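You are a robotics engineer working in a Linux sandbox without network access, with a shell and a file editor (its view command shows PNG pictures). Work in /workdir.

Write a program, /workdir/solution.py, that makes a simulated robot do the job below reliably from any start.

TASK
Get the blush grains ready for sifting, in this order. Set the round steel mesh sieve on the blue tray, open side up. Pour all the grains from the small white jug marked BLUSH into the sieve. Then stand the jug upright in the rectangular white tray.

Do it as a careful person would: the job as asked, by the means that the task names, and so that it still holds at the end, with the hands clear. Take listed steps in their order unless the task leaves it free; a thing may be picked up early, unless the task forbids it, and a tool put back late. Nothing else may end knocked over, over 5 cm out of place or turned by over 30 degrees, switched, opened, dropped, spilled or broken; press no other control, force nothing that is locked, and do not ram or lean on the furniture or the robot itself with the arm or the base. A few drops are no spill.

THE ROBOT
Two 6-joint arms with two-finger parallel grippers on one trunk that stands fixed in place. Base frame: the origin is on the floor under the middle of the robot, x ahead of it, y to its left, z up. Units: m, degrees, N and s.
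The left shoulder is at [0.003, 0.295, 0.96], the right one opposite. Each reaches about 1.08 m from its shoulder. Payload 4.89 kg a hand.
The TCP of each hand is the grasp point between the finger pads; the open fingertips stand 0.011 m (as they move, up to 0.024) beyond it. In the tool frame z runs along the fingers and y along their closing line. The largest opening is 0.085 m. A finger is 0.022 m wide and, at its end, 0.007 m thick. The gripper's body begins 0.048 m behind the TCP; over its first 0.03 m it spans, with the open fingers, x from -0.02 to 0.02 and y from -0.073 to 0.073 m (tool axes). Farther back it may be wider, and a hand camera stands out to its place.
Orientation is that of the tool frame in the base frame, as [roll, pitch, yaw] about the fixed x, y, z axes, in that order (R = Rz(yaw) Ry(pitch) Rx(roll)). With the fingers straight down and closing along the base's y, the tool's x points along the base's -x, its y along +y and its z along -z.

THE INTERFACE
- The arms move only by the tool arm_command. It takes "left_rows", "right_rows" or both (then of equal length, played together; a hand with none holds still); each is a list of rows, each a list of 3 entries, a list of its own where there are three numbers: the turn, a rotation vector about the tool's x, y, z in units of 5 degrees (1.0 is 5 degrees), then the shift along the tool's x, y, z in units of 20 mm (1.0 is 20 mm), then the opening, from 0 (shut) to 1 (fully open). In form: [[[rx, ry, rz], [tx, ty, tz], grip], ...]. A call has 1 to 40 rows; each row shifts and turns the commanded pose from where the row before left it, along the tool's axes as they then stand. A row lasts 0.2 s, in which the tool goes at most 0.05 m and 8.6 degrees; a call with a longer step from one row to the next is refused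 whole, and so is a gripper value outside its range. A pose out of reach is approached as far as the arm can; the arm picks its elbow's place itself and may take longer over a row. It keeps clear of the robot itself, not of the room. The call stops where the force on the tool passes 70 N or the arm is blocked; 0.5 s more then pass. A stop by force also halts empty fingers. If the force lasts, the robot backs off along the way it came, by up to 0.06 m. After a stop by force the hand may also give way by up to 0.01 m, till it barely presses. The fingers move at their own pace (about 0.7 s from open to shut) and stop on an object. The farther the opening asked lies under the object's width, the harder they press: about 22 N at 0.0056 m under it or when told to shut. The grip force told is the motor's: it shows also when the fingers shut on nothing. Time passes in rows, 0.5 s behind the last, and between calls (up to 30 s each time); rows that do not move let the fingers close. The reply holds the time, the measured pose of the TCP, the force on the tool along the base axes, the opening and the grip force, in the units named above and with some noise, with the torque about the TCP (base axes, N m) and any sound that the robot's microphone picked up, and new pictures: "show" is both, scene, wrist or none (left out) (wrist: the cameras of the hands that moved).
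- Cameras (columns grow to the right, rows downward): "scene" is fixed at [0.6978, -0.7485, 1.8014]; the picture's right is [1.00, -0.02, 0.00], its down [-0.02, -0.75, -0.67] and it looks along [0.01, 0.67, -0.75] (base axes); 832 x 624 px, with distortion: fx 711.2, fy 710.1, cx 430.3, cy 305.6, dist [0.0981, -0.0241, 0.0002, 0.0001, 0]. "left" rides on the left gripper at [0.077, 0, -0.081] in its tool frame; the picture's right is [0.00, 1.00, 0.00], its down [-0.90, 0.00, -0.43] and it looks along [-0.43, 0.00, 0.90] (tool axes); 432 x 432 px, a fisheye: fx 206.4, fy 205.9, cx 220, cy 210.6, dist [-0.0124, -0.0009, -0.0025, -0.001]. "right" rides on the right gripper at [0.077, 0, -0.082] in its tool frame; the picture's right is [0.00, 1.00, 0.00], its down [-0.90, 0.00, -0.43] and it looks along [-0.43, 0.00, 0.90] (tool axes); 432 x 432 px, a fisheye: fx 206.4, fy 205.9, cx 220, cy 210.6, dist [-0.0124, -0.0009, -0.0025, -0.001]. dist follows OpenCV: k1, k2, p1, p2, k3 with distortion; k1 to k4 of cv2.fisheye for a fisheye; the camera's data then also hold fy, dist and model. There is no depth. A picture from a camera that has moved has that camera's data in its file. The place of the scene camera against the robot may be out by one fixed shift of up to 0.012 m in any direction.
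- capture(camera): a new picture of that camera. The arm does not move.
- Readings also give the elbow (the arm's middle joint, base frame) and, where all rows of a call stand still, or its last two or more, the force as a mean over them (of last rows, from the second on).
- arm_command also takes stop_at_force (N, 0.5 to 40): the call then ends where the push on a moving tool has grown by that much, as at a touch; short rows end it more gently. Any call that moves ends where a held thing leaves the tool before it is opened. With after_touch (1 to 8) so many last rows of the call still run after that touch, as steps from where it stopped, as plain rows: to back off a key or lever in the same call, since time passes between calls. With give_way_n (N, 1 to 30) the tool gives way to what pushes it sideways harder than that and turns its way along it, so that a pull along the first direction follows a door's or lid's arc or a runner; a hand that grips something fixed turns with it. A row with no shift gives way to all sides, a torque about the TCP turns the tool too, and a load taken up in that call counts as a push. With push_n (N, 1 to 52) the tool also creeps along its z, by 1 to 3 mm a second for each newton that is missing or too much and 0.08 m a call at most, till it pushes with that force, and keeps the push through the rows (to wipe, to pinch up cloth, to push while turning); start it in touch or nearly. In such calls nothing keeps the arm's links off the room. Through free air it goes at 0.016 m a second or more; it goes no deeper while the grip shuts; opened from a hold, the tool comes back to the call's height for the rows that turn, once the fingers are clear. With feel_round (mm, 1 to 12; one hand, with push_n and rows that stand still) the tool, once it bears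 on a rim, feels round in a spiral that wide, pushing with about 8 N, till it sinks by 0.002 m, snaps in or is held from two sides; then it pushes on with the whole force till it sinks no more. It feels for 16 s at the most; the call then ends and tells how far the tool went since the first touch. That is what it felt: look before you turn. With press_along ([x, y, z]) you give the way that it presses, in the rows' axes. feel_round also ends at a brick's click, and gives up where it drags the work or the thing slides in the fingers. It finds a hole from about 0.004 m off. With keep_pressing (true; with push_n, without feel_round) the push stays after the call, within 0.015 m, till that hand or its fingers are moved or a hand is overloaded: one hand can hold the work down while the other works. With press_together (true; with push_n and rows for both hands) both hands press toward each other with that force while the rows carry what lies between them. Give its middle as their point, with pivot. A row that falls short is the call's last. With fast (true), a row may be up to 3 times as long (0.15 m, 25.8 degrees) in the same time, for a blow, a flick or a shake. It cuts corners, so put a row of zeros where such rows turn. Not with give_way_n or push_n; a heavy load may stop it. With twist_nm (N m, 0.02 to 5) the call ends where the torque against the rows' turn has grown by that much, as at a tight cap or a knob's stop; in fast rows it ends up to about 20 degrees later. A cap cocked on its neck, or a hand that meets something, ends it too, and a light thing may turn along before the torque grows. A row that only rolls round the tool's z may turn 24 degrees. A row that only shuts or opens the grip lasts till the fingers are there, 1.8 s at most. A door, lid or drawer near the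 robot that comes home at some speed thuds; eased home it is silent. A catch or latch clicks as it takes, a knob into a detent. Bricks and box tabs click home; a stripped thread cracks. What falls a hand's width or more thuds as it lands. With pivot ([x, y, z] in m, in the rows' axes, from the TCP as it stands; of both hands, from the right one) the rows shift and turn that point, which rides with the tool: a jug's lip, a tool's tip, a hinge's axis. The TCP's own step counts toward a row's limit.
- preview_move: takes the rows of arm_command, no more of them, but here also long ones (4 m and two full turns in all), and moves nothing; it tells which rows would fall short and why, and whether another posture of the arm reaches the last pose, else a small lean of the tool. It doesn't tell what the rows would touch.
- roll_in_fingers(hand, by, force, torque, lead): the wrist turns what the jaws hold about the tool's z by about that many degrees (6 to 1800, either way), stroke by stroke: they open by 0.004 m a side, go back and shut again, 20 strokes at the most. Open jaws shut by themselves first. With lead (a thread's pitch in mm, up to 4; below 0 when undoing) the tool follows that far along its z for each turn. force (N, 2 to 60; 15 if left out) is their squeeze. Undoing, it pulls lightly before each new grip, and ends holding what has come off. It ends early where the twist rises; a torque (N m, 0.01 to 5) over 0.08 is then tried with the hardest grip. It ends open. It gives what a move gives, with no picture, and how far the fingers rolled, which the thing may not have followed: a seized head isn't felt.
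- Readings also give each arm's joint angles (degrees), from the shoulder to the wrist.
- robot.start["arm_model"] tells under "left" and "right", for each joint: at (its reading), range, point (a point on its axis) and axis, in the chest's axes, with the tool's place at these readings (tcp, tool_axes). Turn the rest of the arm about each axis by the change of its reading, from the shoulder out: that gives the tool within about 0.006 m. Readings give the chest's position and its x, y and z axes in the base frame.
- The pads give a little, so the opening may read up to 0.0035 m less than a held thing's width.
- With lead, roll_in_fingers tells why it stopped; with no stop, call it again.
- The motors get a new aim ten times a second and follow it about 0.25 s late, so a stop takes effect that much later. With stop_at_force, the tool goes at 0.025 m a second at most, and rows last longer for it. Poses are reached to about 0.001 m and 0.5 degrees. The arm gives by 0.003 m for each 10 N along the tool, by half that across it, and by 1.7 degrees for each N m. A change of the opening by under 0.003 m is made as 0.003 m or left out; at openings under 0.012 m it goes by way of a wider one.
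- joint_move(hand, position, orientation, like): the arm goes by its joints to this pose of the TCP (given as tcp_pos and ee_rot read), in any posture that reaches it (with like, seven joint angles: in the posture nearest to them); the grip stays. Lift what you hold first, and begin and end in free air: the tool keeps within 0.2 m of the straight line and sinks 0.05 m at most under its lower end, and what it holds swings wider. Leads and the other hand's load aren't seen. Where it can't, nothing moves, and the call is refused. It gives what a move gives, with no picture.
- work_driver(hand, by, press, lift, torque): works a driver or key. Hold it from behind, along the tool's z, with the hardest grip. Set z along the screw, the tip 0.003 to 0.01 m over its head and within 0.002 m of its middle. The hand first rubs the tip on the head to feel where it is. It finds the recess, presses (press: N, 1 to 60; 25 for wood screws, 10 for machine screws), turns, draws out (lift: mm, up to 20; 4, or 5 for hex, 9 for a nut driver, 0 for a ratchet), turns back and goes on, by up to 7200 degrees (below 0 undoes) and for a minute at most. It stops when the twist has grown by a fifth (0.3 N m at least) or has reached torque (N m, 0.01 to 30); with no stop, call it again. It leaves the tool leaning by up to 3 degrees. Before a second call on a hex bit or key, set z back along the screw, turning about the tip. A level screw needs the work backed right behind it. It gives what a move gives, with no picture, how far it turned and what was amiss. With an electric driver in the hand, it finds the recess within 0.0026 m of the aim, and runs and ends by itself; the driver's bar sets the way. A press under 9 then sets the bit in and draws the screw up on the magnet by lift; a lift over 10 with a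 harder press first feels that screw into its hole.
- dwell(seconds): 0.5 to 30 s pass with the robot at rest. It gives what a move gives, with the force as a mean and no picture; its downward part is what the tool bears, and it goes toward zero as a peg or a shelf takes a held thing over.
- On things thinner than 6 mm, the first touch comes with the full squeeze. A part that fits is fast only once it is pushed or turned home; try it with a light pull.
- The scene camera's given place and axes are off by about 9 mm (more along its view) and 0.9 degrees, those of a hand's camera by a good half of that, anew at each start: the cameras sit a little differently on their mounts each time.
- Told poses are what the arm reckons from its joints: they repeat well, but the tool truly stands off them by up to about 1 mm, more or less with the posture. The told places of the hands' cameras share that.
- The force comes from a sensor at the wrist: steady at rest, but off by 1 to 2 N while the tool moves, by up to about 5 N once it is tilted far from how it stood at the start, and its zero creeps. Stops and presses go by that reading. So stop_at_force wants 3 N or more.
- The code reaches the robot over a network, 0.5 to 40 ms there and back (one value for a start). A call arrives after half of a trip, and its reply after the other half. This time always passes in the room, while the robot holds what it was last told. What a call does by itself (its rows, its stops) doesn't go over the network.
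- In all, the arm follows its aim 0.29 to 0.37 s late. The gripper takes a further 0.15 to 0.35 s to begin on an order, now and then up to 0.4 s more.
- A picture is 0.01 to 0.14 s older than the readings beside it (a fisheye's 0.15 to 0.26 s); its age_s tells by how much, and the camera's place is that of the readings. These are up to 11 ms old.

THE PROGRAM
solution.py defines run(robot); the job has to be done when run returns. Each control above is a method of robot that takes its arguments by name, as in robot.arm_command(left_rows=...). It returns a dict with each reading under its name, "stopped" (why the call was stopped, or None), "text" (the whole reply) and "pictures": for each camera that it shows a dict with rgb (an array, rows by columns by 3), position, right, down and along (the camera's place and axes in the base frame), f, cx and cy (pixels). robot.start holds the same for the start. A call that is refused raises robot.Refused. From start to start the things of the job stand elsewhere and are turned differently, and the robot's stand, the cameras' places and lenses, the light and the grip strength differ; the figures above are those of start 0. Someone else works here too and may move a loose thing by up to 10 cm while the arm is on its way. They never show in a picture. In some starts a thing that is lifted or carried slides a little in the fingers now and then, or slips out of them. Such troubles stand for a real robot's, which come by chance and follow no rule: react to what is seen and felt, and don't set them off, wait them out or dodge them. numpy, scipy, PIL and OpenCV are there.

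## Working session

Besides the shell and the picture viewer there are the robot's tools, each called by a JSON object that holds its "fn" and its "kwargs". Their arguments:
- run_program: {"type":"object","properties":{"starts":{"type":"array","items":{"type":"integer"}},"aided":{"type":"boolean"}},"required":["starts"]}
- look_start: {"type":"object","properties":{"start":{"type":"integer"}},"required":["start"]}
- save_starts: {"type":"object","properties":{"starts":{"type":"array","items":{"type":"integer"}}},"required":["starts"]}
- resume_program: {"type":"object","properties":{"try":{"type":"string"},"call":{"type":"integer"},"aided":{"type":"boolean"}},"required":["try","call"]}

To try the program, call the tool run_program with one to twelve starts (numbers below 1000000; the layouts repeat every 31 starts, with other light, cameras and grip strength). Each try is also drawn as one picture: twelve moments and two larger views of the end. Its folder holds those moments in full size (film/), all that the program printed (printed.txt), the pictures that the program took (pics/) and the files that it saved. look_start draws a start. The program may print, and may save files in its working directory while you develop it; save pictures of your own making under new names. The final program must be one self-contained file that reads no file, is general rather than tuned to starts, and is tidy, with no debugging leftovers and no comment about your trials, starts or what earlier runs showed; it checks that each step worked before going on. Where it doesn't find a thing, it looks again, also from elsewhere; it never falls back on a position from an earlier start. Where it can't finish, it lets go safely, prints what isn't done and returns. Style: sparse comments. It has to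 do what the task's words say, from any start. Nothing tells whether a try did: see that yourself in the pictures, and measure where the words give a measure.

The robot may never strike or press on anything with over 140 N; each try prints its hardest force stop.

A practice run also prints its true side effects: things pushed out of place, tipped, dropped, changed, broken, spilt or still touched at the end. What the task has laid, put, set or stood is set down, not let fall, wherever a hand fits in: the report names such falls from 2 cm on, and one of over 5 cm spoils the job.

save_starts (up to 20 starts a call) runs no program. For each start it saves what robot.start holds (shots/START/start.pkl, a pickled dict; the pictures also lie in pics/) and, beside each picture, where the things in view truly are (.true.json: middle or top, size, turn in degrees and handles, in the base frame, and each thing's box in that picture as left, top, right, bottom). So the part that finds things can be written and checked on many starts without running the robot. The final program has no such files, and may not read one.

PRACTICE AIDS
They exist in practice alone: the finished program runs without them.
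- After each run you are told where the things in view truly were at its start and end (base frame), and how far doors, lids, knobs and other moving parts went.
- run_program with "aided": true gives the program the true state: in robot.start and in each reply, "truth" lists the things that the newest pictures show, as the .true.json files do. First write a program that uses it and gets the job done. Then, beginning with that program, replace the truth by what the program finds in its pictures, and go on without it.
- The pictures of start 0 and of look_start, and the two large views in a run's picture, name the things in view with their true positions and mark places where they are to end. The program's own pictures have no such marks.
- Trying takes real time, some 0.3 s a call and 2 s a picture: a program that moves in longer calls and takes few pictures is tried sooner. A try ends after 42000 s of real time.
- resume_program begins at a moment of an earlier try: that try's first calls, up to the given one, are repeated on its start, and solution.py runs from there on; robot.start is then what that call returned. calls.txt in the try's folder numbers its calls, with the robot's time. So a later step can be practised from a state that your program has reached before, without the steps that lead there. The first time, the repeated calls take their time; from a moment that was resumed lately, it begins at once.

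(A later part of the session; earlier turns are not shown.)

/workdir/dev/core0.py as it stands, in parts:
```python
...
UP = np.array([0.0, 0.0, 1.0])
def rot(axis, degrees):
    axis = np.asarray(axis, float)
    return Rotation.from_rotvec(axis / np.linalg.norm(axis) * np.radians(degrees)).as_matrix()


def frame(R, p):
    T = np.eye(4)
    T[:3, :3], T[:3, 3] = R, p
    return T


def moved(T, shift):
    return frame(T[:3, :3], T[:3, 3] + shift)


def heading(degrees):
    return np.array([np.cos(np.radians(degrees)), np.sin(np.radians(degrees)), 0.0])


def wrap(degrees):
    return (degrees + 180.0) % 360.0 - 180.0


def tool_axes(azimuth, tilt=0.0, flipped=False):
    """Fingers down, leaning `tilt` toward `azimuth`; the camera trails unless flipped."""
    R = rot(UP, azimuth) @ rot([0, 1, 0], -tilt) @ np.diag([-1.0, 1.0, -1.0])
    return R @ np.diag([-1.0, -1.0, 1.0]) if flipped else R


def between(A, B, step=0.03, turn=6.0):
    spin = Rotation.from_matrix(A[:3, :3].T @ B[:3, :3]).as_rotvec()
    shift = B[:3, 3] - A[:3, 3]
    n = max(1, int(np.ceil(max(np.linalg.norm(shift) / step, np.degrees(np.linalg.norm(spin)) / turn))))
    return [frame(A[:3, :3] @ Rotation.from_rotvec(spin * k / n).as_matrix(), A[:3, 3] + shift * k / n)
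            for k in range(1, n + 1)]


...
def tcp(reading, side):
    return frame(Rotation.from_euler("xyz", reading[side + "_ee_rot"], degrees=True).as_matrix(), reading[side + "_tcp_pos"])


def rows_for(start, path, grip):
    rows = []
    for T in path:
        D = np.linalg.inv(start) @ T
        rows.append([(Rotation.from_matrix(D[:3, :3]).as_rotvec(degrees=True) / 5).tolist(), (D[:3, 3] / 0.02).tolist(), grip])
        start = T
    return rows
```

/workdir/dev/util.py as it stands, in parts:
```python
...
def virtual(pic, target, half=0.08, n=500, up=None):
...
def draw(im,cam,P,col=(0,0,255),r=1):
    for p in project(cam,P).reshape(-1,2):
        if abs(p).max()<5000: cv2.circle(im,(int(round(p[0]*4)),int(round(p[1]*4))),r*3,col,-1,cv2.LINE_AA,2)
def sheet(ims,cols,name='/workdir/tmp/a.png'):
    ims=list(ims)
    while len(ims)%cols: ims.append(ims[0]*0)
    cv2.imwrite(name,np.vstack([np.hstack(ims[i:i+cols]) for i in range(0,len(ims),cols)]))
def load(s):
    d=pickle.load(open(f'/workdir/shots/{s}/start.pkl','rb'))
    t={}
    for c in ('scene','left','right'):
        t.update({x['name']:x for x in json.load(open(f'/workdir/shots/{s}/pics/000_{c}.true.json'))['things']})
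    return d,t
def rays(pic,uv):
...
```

View /workdir/tmp/a.png

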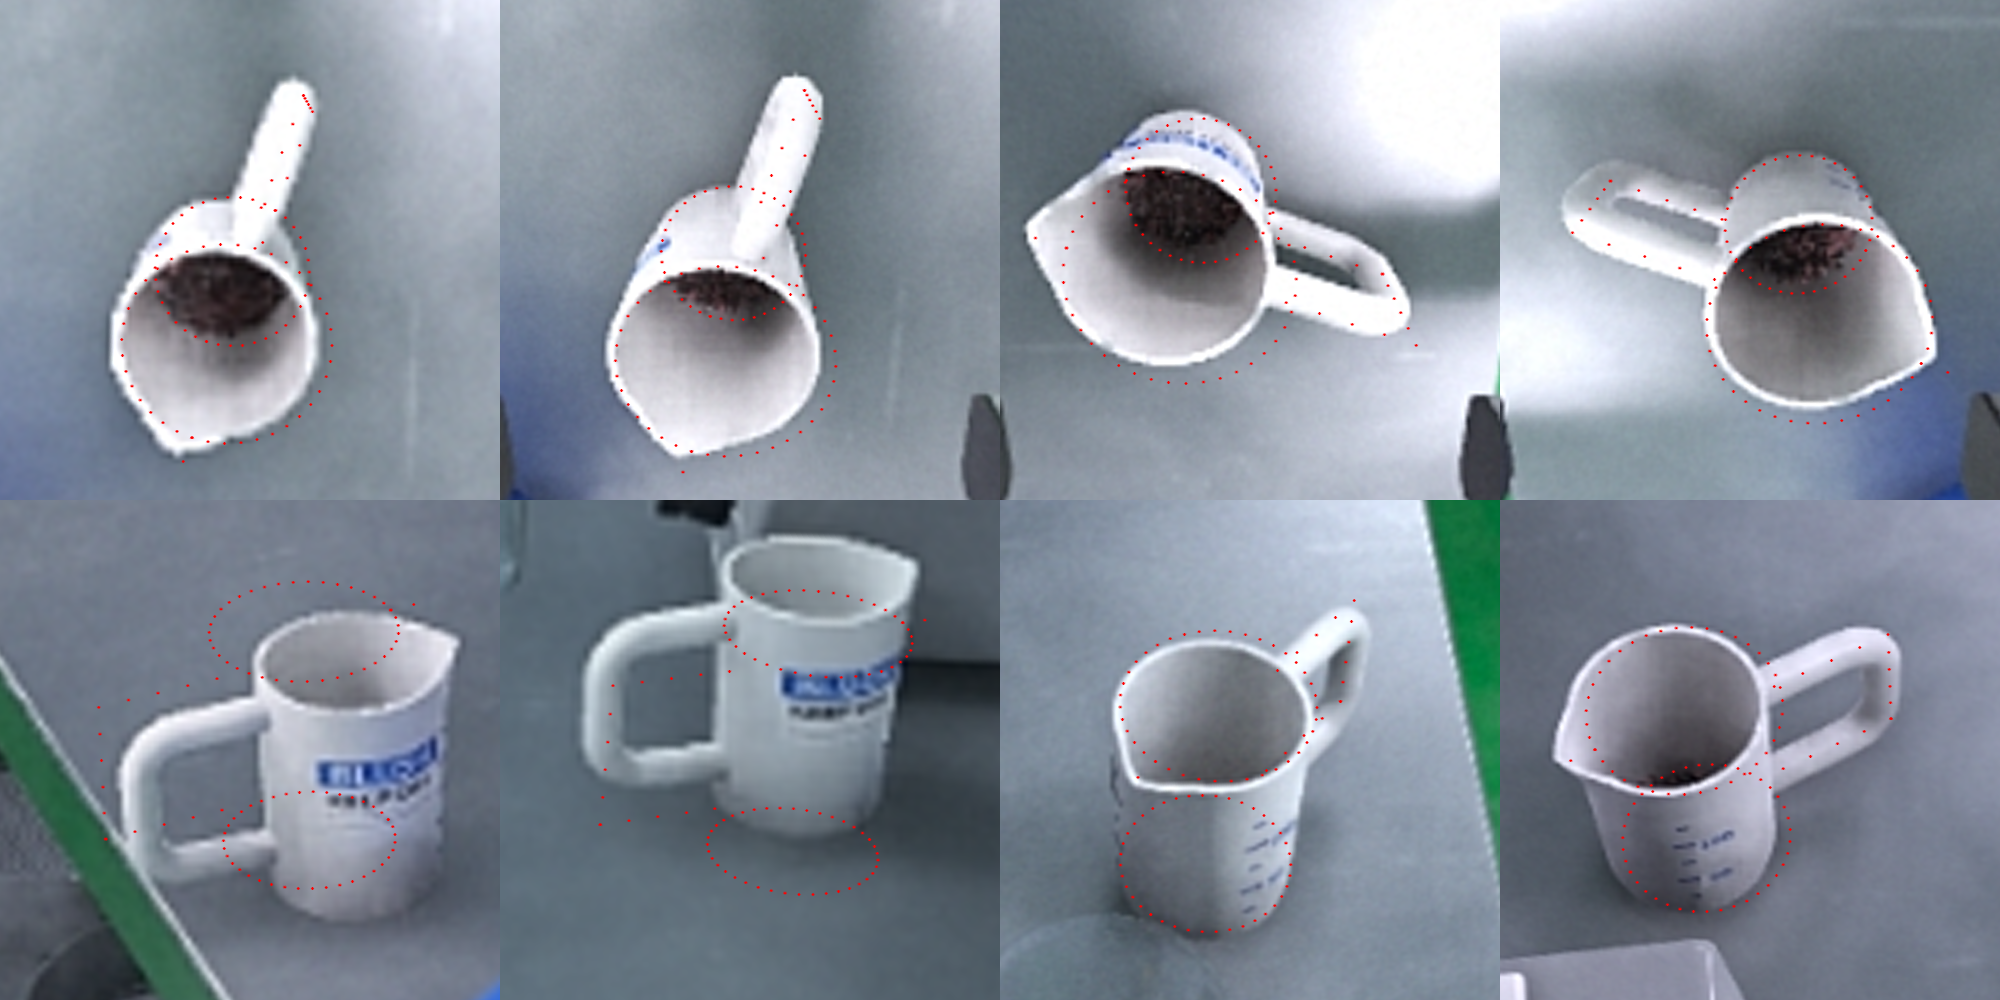

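```bash
cd /workdir && cat > dev/kin.py <<'EOF'


class Kinematics:
    """Closed-form kinematics of one arm, elbow up; the left arm is solved as a mirrored right one."""

    def __init__(self, start, side):
        model = start["arm_model"][side]
        p, axes = np.array(model["point"]), np.array(model["axis"])
        n = axes[1]
        self.mirror = np.array([1.0, -1.0 if side == "left" else 1.0, 1.0])
        self.shoulder = np.array(start["chest position"]) + p[0]
        self.upper = np.linalg.norm(np.cross(p[3] - p[1], n))
        self.fore = np.linalg.norm(np.cross(p[4] - p[3], n))
        self.offset = abs((p[5] - p[0]) @ n)
        self.wrist = abs((p[6] - p[5]) @ axes[5])
        self.hand = abs((np.array(model["tcp"]) - p[5]) @ axes[6])
        self.limits = np.array(model["range"])[[0, 1, 3, 4, 5, 6]]

    def solve(self, poses):
        """Joint angles, spare reach, and the points elbow, forearm's end, wrist 1 and wrist 2."""
        poses = np.asarray(poses)
        m = self.mirror
        x, z = poses[:, :3, 0] * m, poses[:, :3, 2] * m
        w = (poses[:, :3, 3] - self.shoulder) * m - self.hand * z
        flat = np.maximum(np.hypot(w[:, 0], w[:, 1]), self.offset + 1e-6)
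        q1 = np.arctan2(w[:, 1], w[:, 0]) - np.arcsin(self.offset / flat)
        h = np.stack([np.cos(q1), np.sin(q1), 0 * q1], -1)
        n = np.cross(UP, h)
        q5 = np.arccos(np.clip((z * n).sum(1), -1, 1))
        e = np.cross(z, n) / np.maximum(np.sin(q5), 1e-9)[:, None]
        q6 = np.arctan2((np.cross(-e, x) * z).sum(1), -(e * x).sum(1))
        w1 = w - self.wrist * e
        a, b = (w1 * h).sum(1), w1[:, 2]
        span = np.hypot(a, b)
        q3 = np.arccos(np.clip((span ** 2 - self.upper ** 2 - self.fore ** 2) / (2 * self.upper * self.fore), -1, 1))
        q2 = np.arctan2(a, b) - np.arctan2(self.fore * np.sin(q3), self.upper + self.fore * np.cos(q3))
        q4 = q2 + q3 + np.pi / 2 - np.arctan2((e * h).sum(1), e[:, 2])
        q = np.degrees(np.stack([q1, q2, q3, q4, q5, q6], -1))
        q[:, 3] = 100 + wrap(q[:, 3] - 100)
        elbow = self.upper * (np.sin(q2)[:, None] * h + np.cos(q2)[:, None] * UP)
        points = np.stack([elbow, w1 - self.offset * n, w1, w], 1) * m + self.shoulder
        return q, self.upper + self.fore - span, points
EOF
python3 -c "
import sys; sys.path.insert(0,'dev')
from util import *
exec(open('dev/kin.py').read())
L=pickle.load(open('runs/003_start0/log.pkl','rb'))
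d,t=load(0)
K={s:Kinematics(d,s) for s in ('left','right')}
print(vars(K['left']))
for a,b,c in L[:-1]:
    q,sp,P=K[a].solve([tcp(b,a)])
    print(a,np.round(q[0],1),b[a+'_joint angles'],sp.round(3),P[0,0].round(3),b[a+'_elbow'])
# told camera pose in tool frame across starts
for s in range(6):
    d,t=load(s)
    for a in ('left','right'):
        T=tcp(d,a); p=d['pictures'][a]
        print(s,a,(T[:3,:3].T@(p['position']-T[:3,3])).round(4),(T[:3,:3].T@p['along']).round(4),(T[:3,:3].T@p['right']).round(4),p['f'],p['cx'],p['cy'],p['dist'])
ims=[]
for s in range(6):
    d,t=load(s)
    im,cam=virtual(d['pictures']['left'],(tcp(d,'left')@[0,0,-0.025,1])[:3],0.09,400)
    T=tcp(d,'left')
    P=np.array([[x,y,z,1] for x in (-0.011,0.011) for y in (-0.0425,0.0425) for z in (0.011,)])@T.T
    draw(im,cam,P[:,:3],r=2)
    ims.append(cv2.convertScaleAbs(im,alpha=1.6))
sheet(ims,3)
"
```

```text
{'mirror': array([ 1., -1.,  1.]), 'shoulder': array([0.06, 0.42, 0.96]), 'upper': np.float64(0.4250563093169493), 'fore': np.float64(0.3919933776957428), 'offset': np.float64(0.13396910999999997), 'wrist': np.float64(0.09998259999999999), 'hand': np.float64(0.24196427000000006), 'limits': array([[-170.,  170.],
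       [ -95.,  112.],
       [   2.,  164.],
       [ -66.,  273.],
       [-170.,  170.],
       [-175.,  175.]])}
right [ 2.8 22.2 62.  84.2 90.   2.8] [2.7, 22.2, 0.0, 62.0, 84.2, 89.9, 2.8] [0.117] [ 0.221 -0.412  1.353] [0.22, -0.4049, 1.3529]
right [ 2.5 47.4 25.7 53.2 89.3  2.3] [2.5, 47.4, 0.0, 25.8, 53.2, 89.2, 2.3] [0.02] [ 0.372 -0.406  1.248] [0.3721, -0.4002, 1.2479]
right [  2.9  17.7  90.5 108.1  89.8   2.9] [3.0, 17.7, 0.0, 90.5, 108.1, 89.8, 2.9] [0.241] [ 0.189 -0.413  1.365] [0.189, -0.406, 1.3651]
right [23.5 58.7  0.2 59.1 90.1 23.5] [23.5, 57.8, 0.0, 2.1, 60.1, 90.1, 23.5] [0.] [ 0.393 -0.275  1.181] [0.387, -0.27, 1.1869]
left [ 4.5 10.  78.  88.  89.9  4.6] [4.5, 10.0, 0.0, 78.1, 88.0, 89.9, 4.6] [0.182] [0.134 0.414 1.379] [0.133, 0.4069, 1.3791]
left [  4.5  11.9  93.5 105.4  89.9   4.6] [4.5, 11.9, 0.0, 93.4, 105.3, 89.9, 4.7] [0.256] [0.148 0.413 1.376] [0.147, 0.406, 1.376]
left [  4.7  12.   93.3 105.3  90.3  94.6] [4.7, 12.0, 0.0, 93.3, 105.2, 90.3, 94.6] [0.256] [0.148 0.413 1.376] [0.1479, 0.4061, 1.376]
left [  4.5  12.   93.4 105.3  89.9 -85.5] [4.5, 11.9, 0.0, 93.4, 105.3, 89.9, -85.5] [0.256] [0.148 0.413 1.376] [0.147, 0.4061, 1.376]
left [  4.7  12.   93.3 105.2  90.1 -85.2] [4.7, 12.0, 0.0, 93.3, 105.2, 90.1, -85.3] [0.256] [0.148 0.413 1.376] [0.147, 0.4061, 1.376]
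left [  2.8  35.8  52.8 108.5  87.5  -6.9] [2.8, 35.8, 0.0, 52.7, 108.4, 87.5, -6.9] [0.085] [0.309 0.408 1.305] [0.3079, 0.4011, 1.3049]
left [  1.6  17.2 105.6 182.7  82.8  -4.3] [1.6, 17.2, 0.0, 105.6, 182.7, 82.8, -4.3] [0.322] [0.185 0.417 1.366] [0.1849, 0.4101, 1.3662]
0 left [ 0.0774 -0.     -0.081 ] [-4.307e-01  6.000e-04  9.025e-01] [ 2.e-04  1.e+00 -6.e-04] 206.4 220.0 210.6 [-0.0124 -0.0009 -0.0025 -0.001 ]
0 right [ 0.0765 -0.0007 -0.0819] [-4.303e-01 -2.000e-04  9.026e-01] [-6.e-04  1.e+00 -1.e-04] 206.4 220.0 210.6 [-0.0124 -0.0009 -0.0025 -0.001 ]
1 left [ 0.0772  0.     -0.0809] [-0.4296 -0.0011  0.9031] [-1.1e-03  1.0e+00  7.0e-04] 206.4 220.0 210.6 [-0.0124 -0.0009 -0.0025 -0.001 ]
1 right [ 0.0764 -0.0008 -0.082 ] [-4.287e-01 -5.000e-04  9.034e-01] [-9.e-04  1.e+00  1.e-04] 206.4 220.0 210.6 [-0.0124 -0.0009 -0.0025 -0.001 ]
2 left [ 0.0772 -0.     -0.0811] [-4.314e-01 -9.000e-04  9.022e-01] [7.0e-04 1.0e+00 1.4e-03] 206.4 220.0 210.6 [-0.0124 -0.0009 -0.0025 -0.001 ]
2 right [ 0.0764 -0.0006 -0.0819] [-0.4311 -0.0013  0.9024] [4.0e-04 1.0e+00 1.5e-03] 206.4 220.0 210.6 [-0.0124 -0.0009 -0.0025 -0.001 ]
3 left [ 0.0773  0.0002 -0.0808] [-0.4315 -0.0018  0.9022] [-0.0011  1.      0.0014] 206.4 220.0 210.6 [-0.0124 -0.0009 -0.0025 -0.001 ]
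3 right [ 0.0768 -0.0008 -0.0822] [-0.4305 -0.0011  0.9026] [-8.e-04  1.e+00  9.e-04] 206.4 220.0 210.6 [-0.0124 -0.0009 -0.0025 -0.001 ]
4 left [ 0.0771 -0.     -0.0809] [-0.43    0.0011  0.9029] [ 2.0e-04  1.0e+00 -1.2e-03] 206.4 220.0 210.6 [-0.0124 -0.0009 -0.0025 -0.001 ]
4 right [ 0.0767 -0.0008 -0.082 ] [-0.4299  0.002   0.9028] [ 5.0e-04  1.0e+00 -2.1e-03] 206.4 220.0 210.6 [-0.0124 -0.0009 -0.0025 -0.001 ]
5 left [ 0.077   0.     -0.0811] [-4.311e-01 -4.000e-04  9.023e-01] [-3.e-04  1.e+00  3.e-04] 206.4 220.0 210.6 [-0.0124 -0.0009 -0.0025 -0.001 ]
5 right [ 0.0767 -0.0007 -0.0822] [-4.309e-01 -9.000e-04  9.024e-01] [-6.e-04  1.e+00  7.e-04] 206.4 220.0 210.6 [-0.0124 -0.0009 -0.0025 -0.001 ]
```

View /workdir/tmp/a.png

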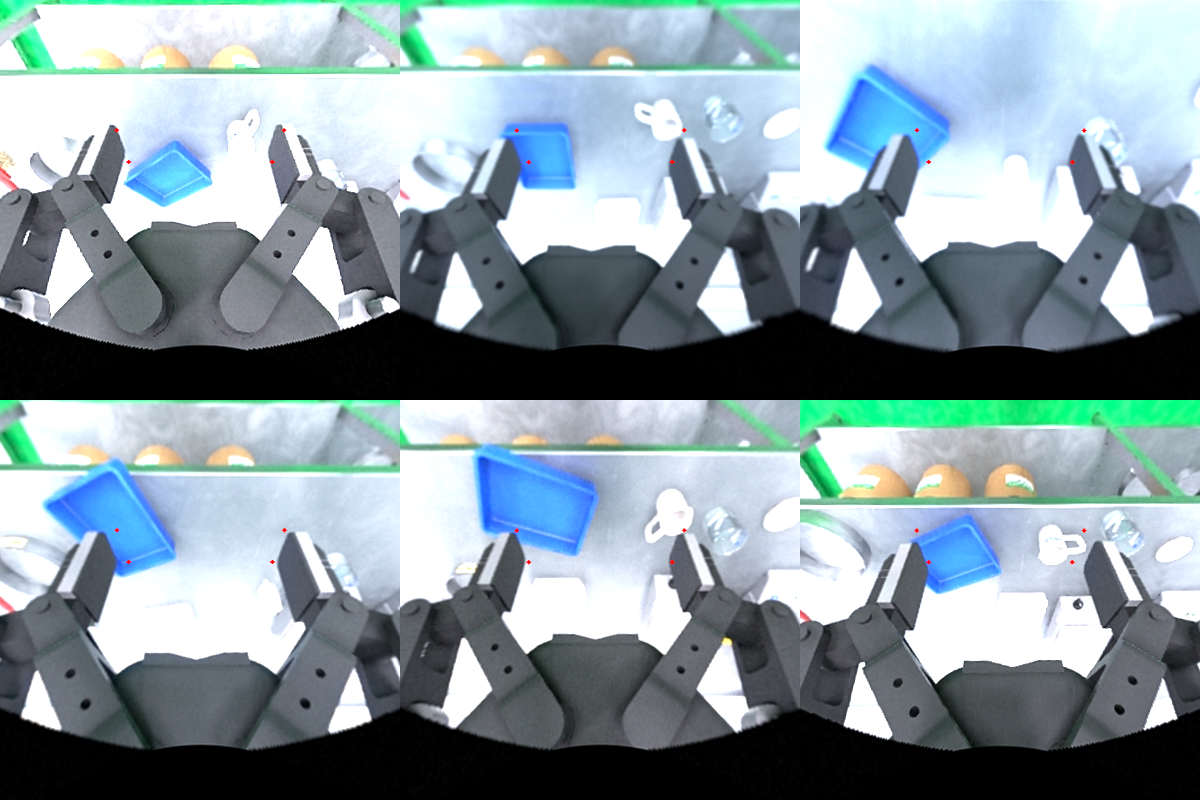

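```bash
cd /workdir && python3 -c "
import sys; sys.path.insert(0,'dev')
from util import *
def xz(s,uvs,k=1/0.8,off=(0,0)):
    d,t=load(s); p=d['pictures']['scene']
    r=rays(p,(np.array(uvs)-off)*k)
    return p['position'],r
# shelf front edge rays, bench front edge, wall foot
for s,off,k,sh,front,wall in [(0,(0,0),1,[(655,10),(830,290)],[(310,250),(270,590)],[(640,170),(820,580)]),
  (14,(666,0),1.25,[(1207,20),(1207,250)],[(1000,200),(860,470)],[(1278,290),(1320,480)]),
  (15,(1332,0),1.25,[(1340,205),(1530,10)],[(1782,150),(1760,480)],[(1555,115),(1345,380)]),
  (6,(1332,500),1.25,[(1340,535),(1430,503)],[(1920,770),(1740,990)],[(1690,615),(1340,840)]),
  (17,(666,500),1.25,[(670,590),(850,510)],[(1065,675),(1130,980)],[(840,670),(680,880)])]:
    c,r=xz(s,sh,k,off)
    print(s,c,'shelf x at z=1.35,1.4,1.45,1.5',[np.round(c[0]+r[:,0]/r[:,2]*(z-c[2]),3).tolist() for z in (1.35,1.4,1.45,1.5)])
    c,r=xz(s,front,k,off); print('   front',(c+r*((0.88-c[2])/r[:,2])[:,None]).round(3).tolist())
    c,r=xz(s,wall,k,off); print('   wall',(c+r*((0.88-c[2])/r[:,2])[:,None]).round(3).tolist())
ims=[]
def spheres():
    return [(0,0,-0.142,0.045),(0,0,-0.1,0.04),(0.077,0,-0.081,0.003),(0,0,0,0.002),(0,0,-0.242,0.05)]
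for s,a in ((2,'left'),(13,'right'),(14,'right'),(4,'left'),(15,'left'),(18,'right')):
    d,t=load(s); T=tcp(d,a)
    im,cam=virtual(d['pictures']['scene'],(T@[0,0,-0.12,1])[:3],0.2,560)
    P=np.array([[x,0,z,1] for x in (-0.05,0,0.05,0.1) for z in np.arange(-0.3,0.01,0.05)])@T.T
    im=cv2.convertScaleAbs(im,alpha=1.7)
    draw(im,cam,P[:,:3],r=2); draw(im,cam,(T@[0.077,0,-0.081,1])[:3],(0,255,255),3)
    ims.append(im)
sheet(ims,3)
"
```

```text
0 [ 0.6978 -0.7485  1.8014] shelf x at z=1.35,1.4,1.45,1.5 [[1.01, 1.044], [0.975, 1.005], [0.941, 0.967], [0.906, 0.929]]
   front [[0.494, 0.216, 0.88], [0.503, -0.404, 0.88]]
   wall [[1.155, 0.439, 0.88], [1.195, -0.4, 0.88]]
14 [ 0.9646 -1.1465  1.7793] shelf x at z=1.35,1.4,1.45,1.5 [[1.0, 1.02], [0.996, 1.014], [0.992, 1.007], [0.988, 1.001]]
   front [[0.541, 0.37, 0.88], [0.555, -0.524, 0.88]]
   wall [[1.231, 0.14, 0.88], [1.257, -0.355, 0.88]]
15 [0.6076 0.5777 1.7651] shelf x at z=1.35,1.4,1.45,1.5 [[1.081, 1.063], [1.024, 1.008], [0.967, 0.953], [0.91, 0.898]]
   front [[0.511, -0.602, 0.88], [0.513, 0.314, 0.88]]
   wall [[1.229, -0.648, 0.88], [1.308, 0.273, 0.88]]
6 [0.3437 0.5672 1.7284] shelf x at z=1.35,1.4,1.45,1.5 [[1.246, 1.253], [1.126, 1.133], [1.007, 1.013], [0.888, 0.893]]
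   front [[0.537, -0.421, 0.88], [0.554, 0.161, 0.88]]
   wall [[1.239, -0.614, 0.88], [1.238, 0.356, 0.88]]
17 [0.682  0.8594 1.5577] shelf x at z=1.35,1.4,1.45,1.5 [[1.159, 1.117], [1.044, 1.013], [0.93, 0.908], [0.815, 0.803]]
   front [[0.486, -0.636, 0.88], [0.505, 0.426, 0.88]]
   wall [[1.228, -0.678, 0.88], [1.249, 0.223, 0.88]]
```

View /workdir/tmp/a.png

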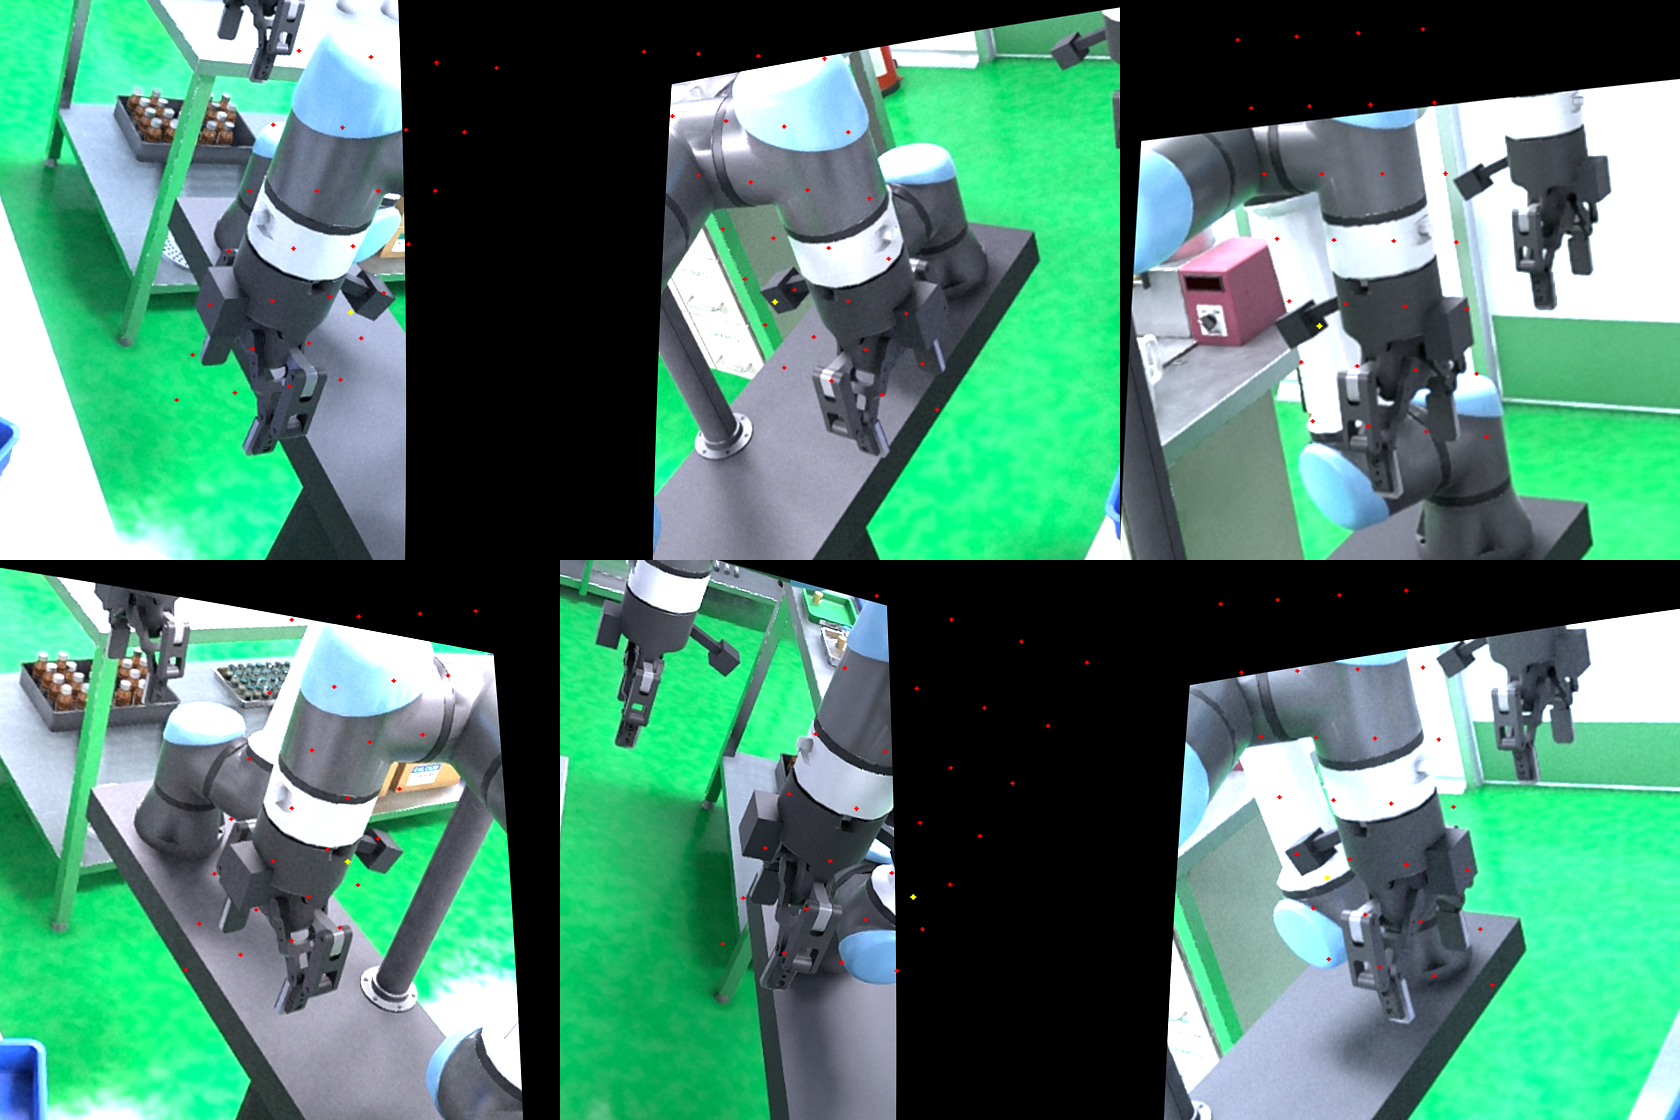

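```bash
cd /workdir && cat > dev/explore2.py <<'EOF'

import pickle
def run(robot):
    st = {"r": robot.start}
    log = []
    things = {t["name"]: t for t in robot.start["truth"]}
    K = {s: Kinematics(robot.start, s) for s in ("left", "right")}
    def follow(side, path, grip, tag="", **kw):
        q, spare, _ = K[side].solve(path)
        assert spare.min() > 0.002, (tag, spare.min())
        for i in range(0, len(path), 40):
            r = robot.arm_command(**{side + "_rows": rows_for(tcp(st["r"], side), path[i:i + 40], grip)}, **kw)
            st["r"] = r
            if r["stopped"]:
                print("STOP", r["stopped"]); break
        B, T = tcp(r, side), path[-1]
        print(tag, "err", np.round((B - T)[:3, 3] * 1000, 1), round(np.degrees(Rotation.from_matrix(B[:3, :3].T @ T[:3, :3]).magnitude()), 2), "F", r[side + "_force"], r[side + "_ft_torque"], "open", r[side + "_opening"], r[side + "_gripper_force"], "t", r["t"])
    def go(side, T, grip, tag="", step=0.03, turn=6, **kw):
        follow(side, between(tcp(st["r"], side), T, step, turn), grip, tag, **kw)
    def shot(side, name=None):
        c = robot.capture(camera=side)
        log.append((side, st["r"], c))
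        for t in c["truth"]:
            things[t["name"]] = t
            if t["name"] == name: print("    truth", t)
    def weigh(side):
        r = robot.dwell(seconds=1.0); st["r"] = r
        print("    dwell", r[side + "_force"], r[side + "_ft_torque"], r[side + "_opening"], r[side + "_gripper_force"])
    s = np.array(things["test sieve"]["centre"]); b = np.array(things["catch tray"]["centre"]); w = np.array(things["tray"]["centre"])
    go("left", frame(tool_axes(0), [0.45, 0.4, 1.2]), 1.0)
    G = frame(tool_axes(90), [s[0] - 0.0995, s[1], 0.918])
    go("right", moved(G, [0, 0, 0.12]), 0.5, "above"); shot("right")
    go("right", G, 0.5, "down", 0.015); weigh("right")
    go("right", G, 0.0, "shut"); shot("right", "test sieve")
    go("right", moved(G, [0, 0, 0.08]), 0.0, "lift", 0.01); weigh("right"); shot("right", "test sieve"); shot("scene")
    P = moved(G, [b[0] - s[0], b[1] - s[1], 0.05])
    go("right", moved(P, [0, 0, 0.03]), 0.0, "carry", 0.02); shot("right", "test sieve")
    go("right", moved(P, [0, 0, -0.008]), 0.0, "set", 0.003, stop_at_force=6); weigh("right"); shot("right", "test sieve")
    go("right", tcp(st["r"], "right"), 0.4, "open")
    go("right", moved(P, [0, 0, 0.1]), 0.4, "up"); shot("right", "test sieve")
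    go("right", frame(tool_axes(0), [0.4, -0.55, 1.2]), 1.0, "park")
    j = things["blush jug"]; yaw = j["yaw"]
    J = frame(rot(UP, yaw), np.array([*j["centre"][:2], 0.88]) + 0.0195 * heading(yaw))
    hold = frame(tool_axes(0, 40, True), [-0.062, 0, 0.062])
    G = J @ hold
    back = G @ frame(np.eye(3), [0, 0, -0.09])
    go("left", frame(tool_axes(yaw + 90, 0, True), back[:3, 3] + [0, 0, 0.05]), 0.5)
    go("left", back, 0.5, "behind"); shot("left", "blush jug")
    go("left", G, 0.5, "in", 0.015); weigh("left"); shot("left", "blush jug")
    go("left", G, 0.0, "shut"); shot("left", "blush jug")
    go("left", moved(G, [0, 0, 0.13]), 0.0, "lift", 0.015); weigh("left"); shot("left", "blush jug")
    lip = np.array([0.038, 0, 0.08])
    def pour(az, th, p):
        R = rot(UP, az) @ rot([0, 1, 0], th)
        return frame(R, p - R @ lip) @ hold
    az = -160
    go("left", pour(-90, 0, np.array([0.6, 0.15, 1.09])), 0.0, "turn", 0.02, 4)
    go("left", pour(az, 30, np.array([0.6, 0.1, 1.09])), 0.0, "turn", 0.02, 4)
    go("left", pour(az, 60, np.array([b[0], b[1], 1.04])), 0.0, "over", 0.02, 4); shot("left", "blush jug")
    th0 = 60
    for th1 in (80, 90, 100, 110, 120, 130):
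        follow("left", [pour(az, th, np.array([b[0], b[1], np.interp(th, [60, 90], [1.04, 0.995])])) for th in np.arange(th0 + 2, th1 + 0.1, 2)], 0.0, f"pour{th1}")
        weigh("left"); shot("left", "blush jug"); th0 = th1
    shot("scene")
    follow("left", [pour(az, th, np.array([b[0], b[1], np.interp(th, [60, 90], [1.04, 0.995])])) for th in np.arange(126, 59, -4)], 0.0, "back")
    go("left", pour(az, 30, np.array([0.6, 0.1, 1.09])), 0.0, "turn", 0.02, 4)
    go("left", pour(-90, 0, np.array([0.6, 0.15, 1.09])), 0.0, "turn", 0.02, 4); weigh("left"); shot("left", "blush jug")
    W = frame(rot(UP, -25), np.array([w[0], w[1], 0.887]) + 0.012 * heading(-25)) @ hold
    go("left", moved(W, [-0.1, 0, 0.125]), 0.0, "to tray", 0.02, 4); shot("left", "blush jug")
    go("left", moved(W, [0, 0, 0.06]), 0.0, "over tray", 0.02, 4); shot("left", "blush jug")
    go("left", moved(W, [0, 0, -0.01]), 0.0, "set", 0.004, stop_at_force=4); weigh("left"); shot("left", "blush jug")
    go("left", tcp(st["r"], "left"), 0.45, "open")
    go("left", W @ frame(np.eye(3), [0, 0, -0.09]), 0.45, "away"); shot("left", "blush jug")
    go("left", frame(tool_axes(-60, 0, True), [b[0] - 0.08, b[1] + 0.1, 1.1]), 1.0, "look"); shot("left")
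    pickle.dump([(a, dict(b), dict(c)) for a, b, c in log], open("log.pkl", "wb"))
EOF
cat dev/core0.py dev/kin.py dev/explore2.py > solution.py
```

```text
(no output)
```

{"fn": "run_program", "kwargs": {"starts": [0], "aided": true}}

```text
start 0: the program crashed; ended at 49 s after 34 calls; force stops 0; side effects: none; picture: runs/004_start0/film.png
truly, at the start (base frame, m): test sieve middle [0.753, -0.254, 0.905], turned 154.0 degrees; catch tray middle [0.795, 0.034, 0.905], turned 128.0 degrees; blush jug middle [0.613, 0.241, 0.92], turned -20.0 degrees; tray middle [1.069, 0.236, 0.9], turned 67.0 degrees
truly, at the end (base frame, m): test sieve middle [0.841, -0.293, 0.905], turned 155.0 degrees; catch tray middle [0.795, 0.034, 0.905], turned 128.0 degrees; blush jug middle [0.613, 0.241, 0.92], turned -20.0 degrees; tray middle [1.069, 0.236, 0.9], turned 67.0 degrees; beaker middle [0.772, 0.52, 0.925], turned -172.0 degrees; stirrer plate stir dial middle [0.824, 0.505, 0.93], turned to 0.0 degrees (shut 0.0, open 180.0); bench brush middle [0.749, -0.45, 0.919], turned -175.0 degrees
truly, parts that move: stirrer plate stir dial turns from 0 (shut) to 180 (open) degrees: 0 at the start, 0 to 0 on the way, 0 at the end
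05, 0.05, 0.0] open 0.0851 0.1 t 32.6
 err [ 0.1 -0.1  0.6] 0.1 F [-0.1, -0.1, -0.3] [0.02, -0.02, 0.0] open 0.0432 0.1 t 37.1
behind err [-0.4 -1.7 12.8] 24.58 F [-0.1, 0.2, 0.0] [0.02, -0.02, -0.03] open 0.0432 0.0 t 40.5
    truth {'name': 'blush jug', 'centre': [0.613, 0.241, 0.92], 'size': [0.115, 0.06, 0.08], 'yaw': -20.0, 'tilt': 0, 'foot_top_z': [0.88, 0.96], 'handles': [[0.566, 0.258, 0.924]]}
in err [-52.7  16.2  79.6] 24.58 F [-0.3, 0.0, 0.0] [0.02, -0.05, -0.02] open 0.0432 0.1 t 41.4
    dwell [-0.3, -0.2, 0.0] [0.05, -0.05, -0.01] 0.0432 0.1
    truth {'name': 'blush jug', 'centre': [0.613, 0.241, 0.92], 'size': [0.115, 0.06, 0.08], 'yaw': -20.0, 'tilt': 0, 'foot_top_z': [0.88, 0.96], 'handles': [[0.566, 0.258, 0.924]]}
shut err [-52.1  14.6  77.6] 23.84 F [-0.7, 0.6, -0.1] [-0.03, -0.09, -0.06] open 0.0 17.1 t 44.5
    truth {'name': 'blush jug', 'centre': [0.613, 0.241, 0.92], 'size': [0.115, 0.06, 0.08], 'yaw': -20.0, 'tilt': 0, 'foot_top_z': [0.88, 0.96], 'handles': [[0.566, 0.258, 0.924]]}
lift err [-50.4  12.8 -50.5] 23.64 F [-0.7, 0.2, -0.7] [0.02, -0.16, -0.04] open 0.0 16.9 t 45.4
    dwell [-0.4, 0.2, -0.7] [0.01, -0.11, -0.05] 0.0 17.0
    truth {'name': 'blush jug', 'centre': [0.613, 0.241, 0.92], 'size': [0.115, 0.06, 0.08], 'yaw': -20.0, 'tilt': 0, 'foot_top_z': [0.88, 0.96], 'handles': [[0.566, 0.258, 0.924]]}
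turn err [-76.3  17.3 -50.9] 91.87 F [-0.7, 0.4, -1.1] [-0.02, -0.18, -0.05] open 0.0 17.0 t 47.8
Traceback (most recent call last):
  File "solution.py", line 176, in run
    go("left", pour(az, 30, np.array([0.6, 0.1, 1.09])), 0.0, "turn", 0.02, 4)
    ~~^^^^^^^^^^^^^^^^^^^^^^^^^^^^^^^^^^^^^^^^^^^^^^^^^^^^^^^^^^^^^^^^^^^^^^^^
  File "solution.py", line 137, in go
    follow(side, between(tcp(st["r"], side), T, step, turn), grip, tag, **kw)
    ~~~~~~^^^^^^^^^^^^^^^^^^^^^^^^^^^^^^^^^^^^^^^^^^^^^^^^^^^^^^^^^^^^^^^^^^^
  File "solution.py", line 130, in follow
    r = robot.arm_command(**{side + "_rows": rows_for(tcp(st["r"], side), path[i:i + 40], grip)}, **kw)
Refused: row 1 steps farther than a row can; nothing moved
```

```bash
cd /workdir && cut -c1-220 runs/004_start0/printed.txt | head -32; cut -c1-200 runs/004_start0/calls.txt | head -50
```

```text
 err [-0.4  0.4 -0.1] 0.22 F [0.0, -0.8, -0.5] [0.12, -0.01, 0.0] open 0.0851 0.1 t 2.7
above err [ 0.2 -0.1 -0.1] 0.1 F [-0.6, -0.2, 0.8] [0.02, -0.08, 0.0] open 0.0423 0.1 t 6.4
down err [-0.2  0.   0.2] 0.22 F [0.0, 0.2, 0.6] [-0.03, 0.01, 0.0] open 0.0423 0.0 t 8.7
    dwell [0.2, 0.2, 0.7] [-0.02, 0.03, 0.0] 0.0423 0.0
shut err [-0.1 -0.1  0. ] 0.32 F [0.3, -0.5, 0.8] [0.08, 0.06, 0.0] open 0.0 17.3 t 11.8
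    truth {'name': 'test sieve', 'centre': [0.841, -0.293, 0.905], 'size': [0.2, 0.2, 0.05], 'yaw': 155.0, 'tilt': 0, 'foot_top_z': [0.88, 0.93]}
lift err [-0.1 -0.4  0. ] 0.2 F [-0.7, -0.4, 0.2] [0.05, -0.07, -0.01] open 0.0 17.0 t 14.3
    dwell [-0.4, -0.4, 0.2] [0.05, -0.04, 0.0] 0.0 17.4
    truth {'name': 'test sieve', 'centre': [0.841, -0.293, 0.905], 'size': [0.2, 0.2, 0.05], 'yaw': 155.0, 'tilt': 0, 'foot_top_z': [0.88, 0.93]}
carry err [-1.1  0.6 -0.2] 0.25 F [0.1, -0.6, 0.5] [0.09, 0.02, -0.01] open 0.0 17.1 t 19.6
    truth {'name': 'test sieve', 'centre': [0.841, -0.293, 0.905], 'size': [0.2, 0.2, 0.05], 'yaw': 155.0, 'tilt': 0, 'foot_top_z': [0.88, 0.93]}
set err [0.9 0.6 0.6] 0.5 F [-0.2, 0.1, 0.9] [-0.02, -0.02, 0.0] open 0.0 16.9 t 22.9
    dwell [0.1, 0.1, 0.8] [-0.02, 0.02, 0.01] 0.0 17.4
    truth {'name': 'test sieve', 'centre': [0.841, -0.293, 0.905], 'size': [0.2, 0.2, 0.05], 'yaw': 155.0, 'tilt': 0, 'foot_top_z': [0.88, 0.93]}
open err [0. 0. 0.] 0.0 F [0.1, 0.1, 0.8] [0.0, 0.02, 0.01] open 0.034 0.1 t 25.9
up err [-0.1 -0.8 -0.5] 0.3 F [0.5, -0.6, 0.3] [0.1, 0.07, -0.01] open 0.034 0.0 t 27.3
    truth {'name': 'test sieve', 'centre': [0.841, -0.293, 0.905], 'size': [0.2, 0.2, 0.05], 'yaw': 155.0, 'tilt': 0, 'foot_top_z': [0.88, 0.93]}
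park err [-1.4  0.7  1. ] 0.54 F [0.3, 0.3, 0.1] [-0.05, 0.05, 0.0] open 0.0851 0.1 t 32.6
 err [ 0.1 -0.1  0.6] 0.1 F [-0.1, -0.1, -0.3] [0.02, -0.02, 0.0] open 0.0432 0.1 t 37.1
behind err [-0.4 -1.7 12.8] 24.58 F [-0.1, 0.2, 0.0] [0.02, -0.02, -0.03] open 0.0432 0.0 t 40.5
    truth {'name': 'blush jug', 'centre': [0.613, 0.241, 0.92], 'size': [0.115, 0.06, 0.08], 'yaw': -20.0, 'tilt': 0, 'foot_top_z': [0.88, 0.96], 'handles': [[0.566, 0.258, 0.924]]}
in err [-52.7  16.2  79.6] 24.58 F [-0.3, 0.0, 0.0] [0.02, -0.05, -0.02] open 0.0432 0.1 t 41.4
    dwell [-0.3, -0.2, 0.0] [0.05, -0.05, -0.01] 0.0432 0.1
    truth {'name': 'blush jug', 'centre': [0.613, 0.241, 0.92], 'size': [0.115, 0.06, 0.08], 'yaw': -20.0, 'tilt': 0, 'foot_top_z': [0.88, 0.96], 'handles': [[0.566, 0.258, 0.924]]}
shut err [-52.1  14.6  77.6] 23.84 F [-0.7, 0.6, -0.1] [-0.03, -0.09, -0.06] open 0.0 17.1 t 44.5
    truth {'name': 'blush jug', 'centre': [0.613, 0.241, 0.92], 'size': [0.115, 0.06, 0.08], 'yaw': -20.0, 'tilt': 0, 'foot_top_z': [0.88, 0.96], 'handles': [[0.566, 0.258, 0.924]]}
lift err [-50.4  12.8 -50.5] 23.64 F [-0.7, 0.2, -0.7] [0.02, -0.16, -0.04] open 0.0 16.9 t 45.4
    dwell [-0.4, 0.2, -0.7] [0.01, -0.11, -0.05] 0.0 17.0
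    truth {'name': 'blush jug', 'centre': [0.613, 0.241, 0.92], 'size': [0.115, 0.06, 0.08], 'yaw': -20.0, 'tilt': 0, 'foot_top_z': [0.88, 0.96], 'handles': [[0.566, 0.258, 0.924]]}
turn err [-76.3  17.3 -50.9] 91.87 F [-0.7, 0.4, -1.1] [-0.02, -0.18, -0.05] open 0.0 17.0 t 47.8
Traceback (most recent call last):
1 2.7 s arm_command
2 6.4 s arm_command
3 6.4 s capture
4 8.7 s arm_command
5 10.2 s dwell
6 11.8 s arm_command
7 11.8 s capture
8 14.3 s arm_command
9 15.8 s dwell
10 15.8 s capture
11 15.9 s capture
12 19.6 s arm_command
13 19.6 s capture
14 22.9 s arm_command
15 24.4 s dwell
16 24.4 s capture
17 25.9 s arm_command
18 27.3 s arm_command
19 27.4 s capture
20 32.6 s arm_command
21 37.1 s arm_command
22 40.5 s arm_command
23 40.6 s capture
24 41.4 s arm_command
25 43.0 s dwell
26 43.0 s capture
27 44.5 s arm_command
28 44.5 s capture
29 45.4 s arm_command
30 46.9 s dwell
31 46.9 s capture
32 47.8 s arm_command
33 48.7 s arm_command
```

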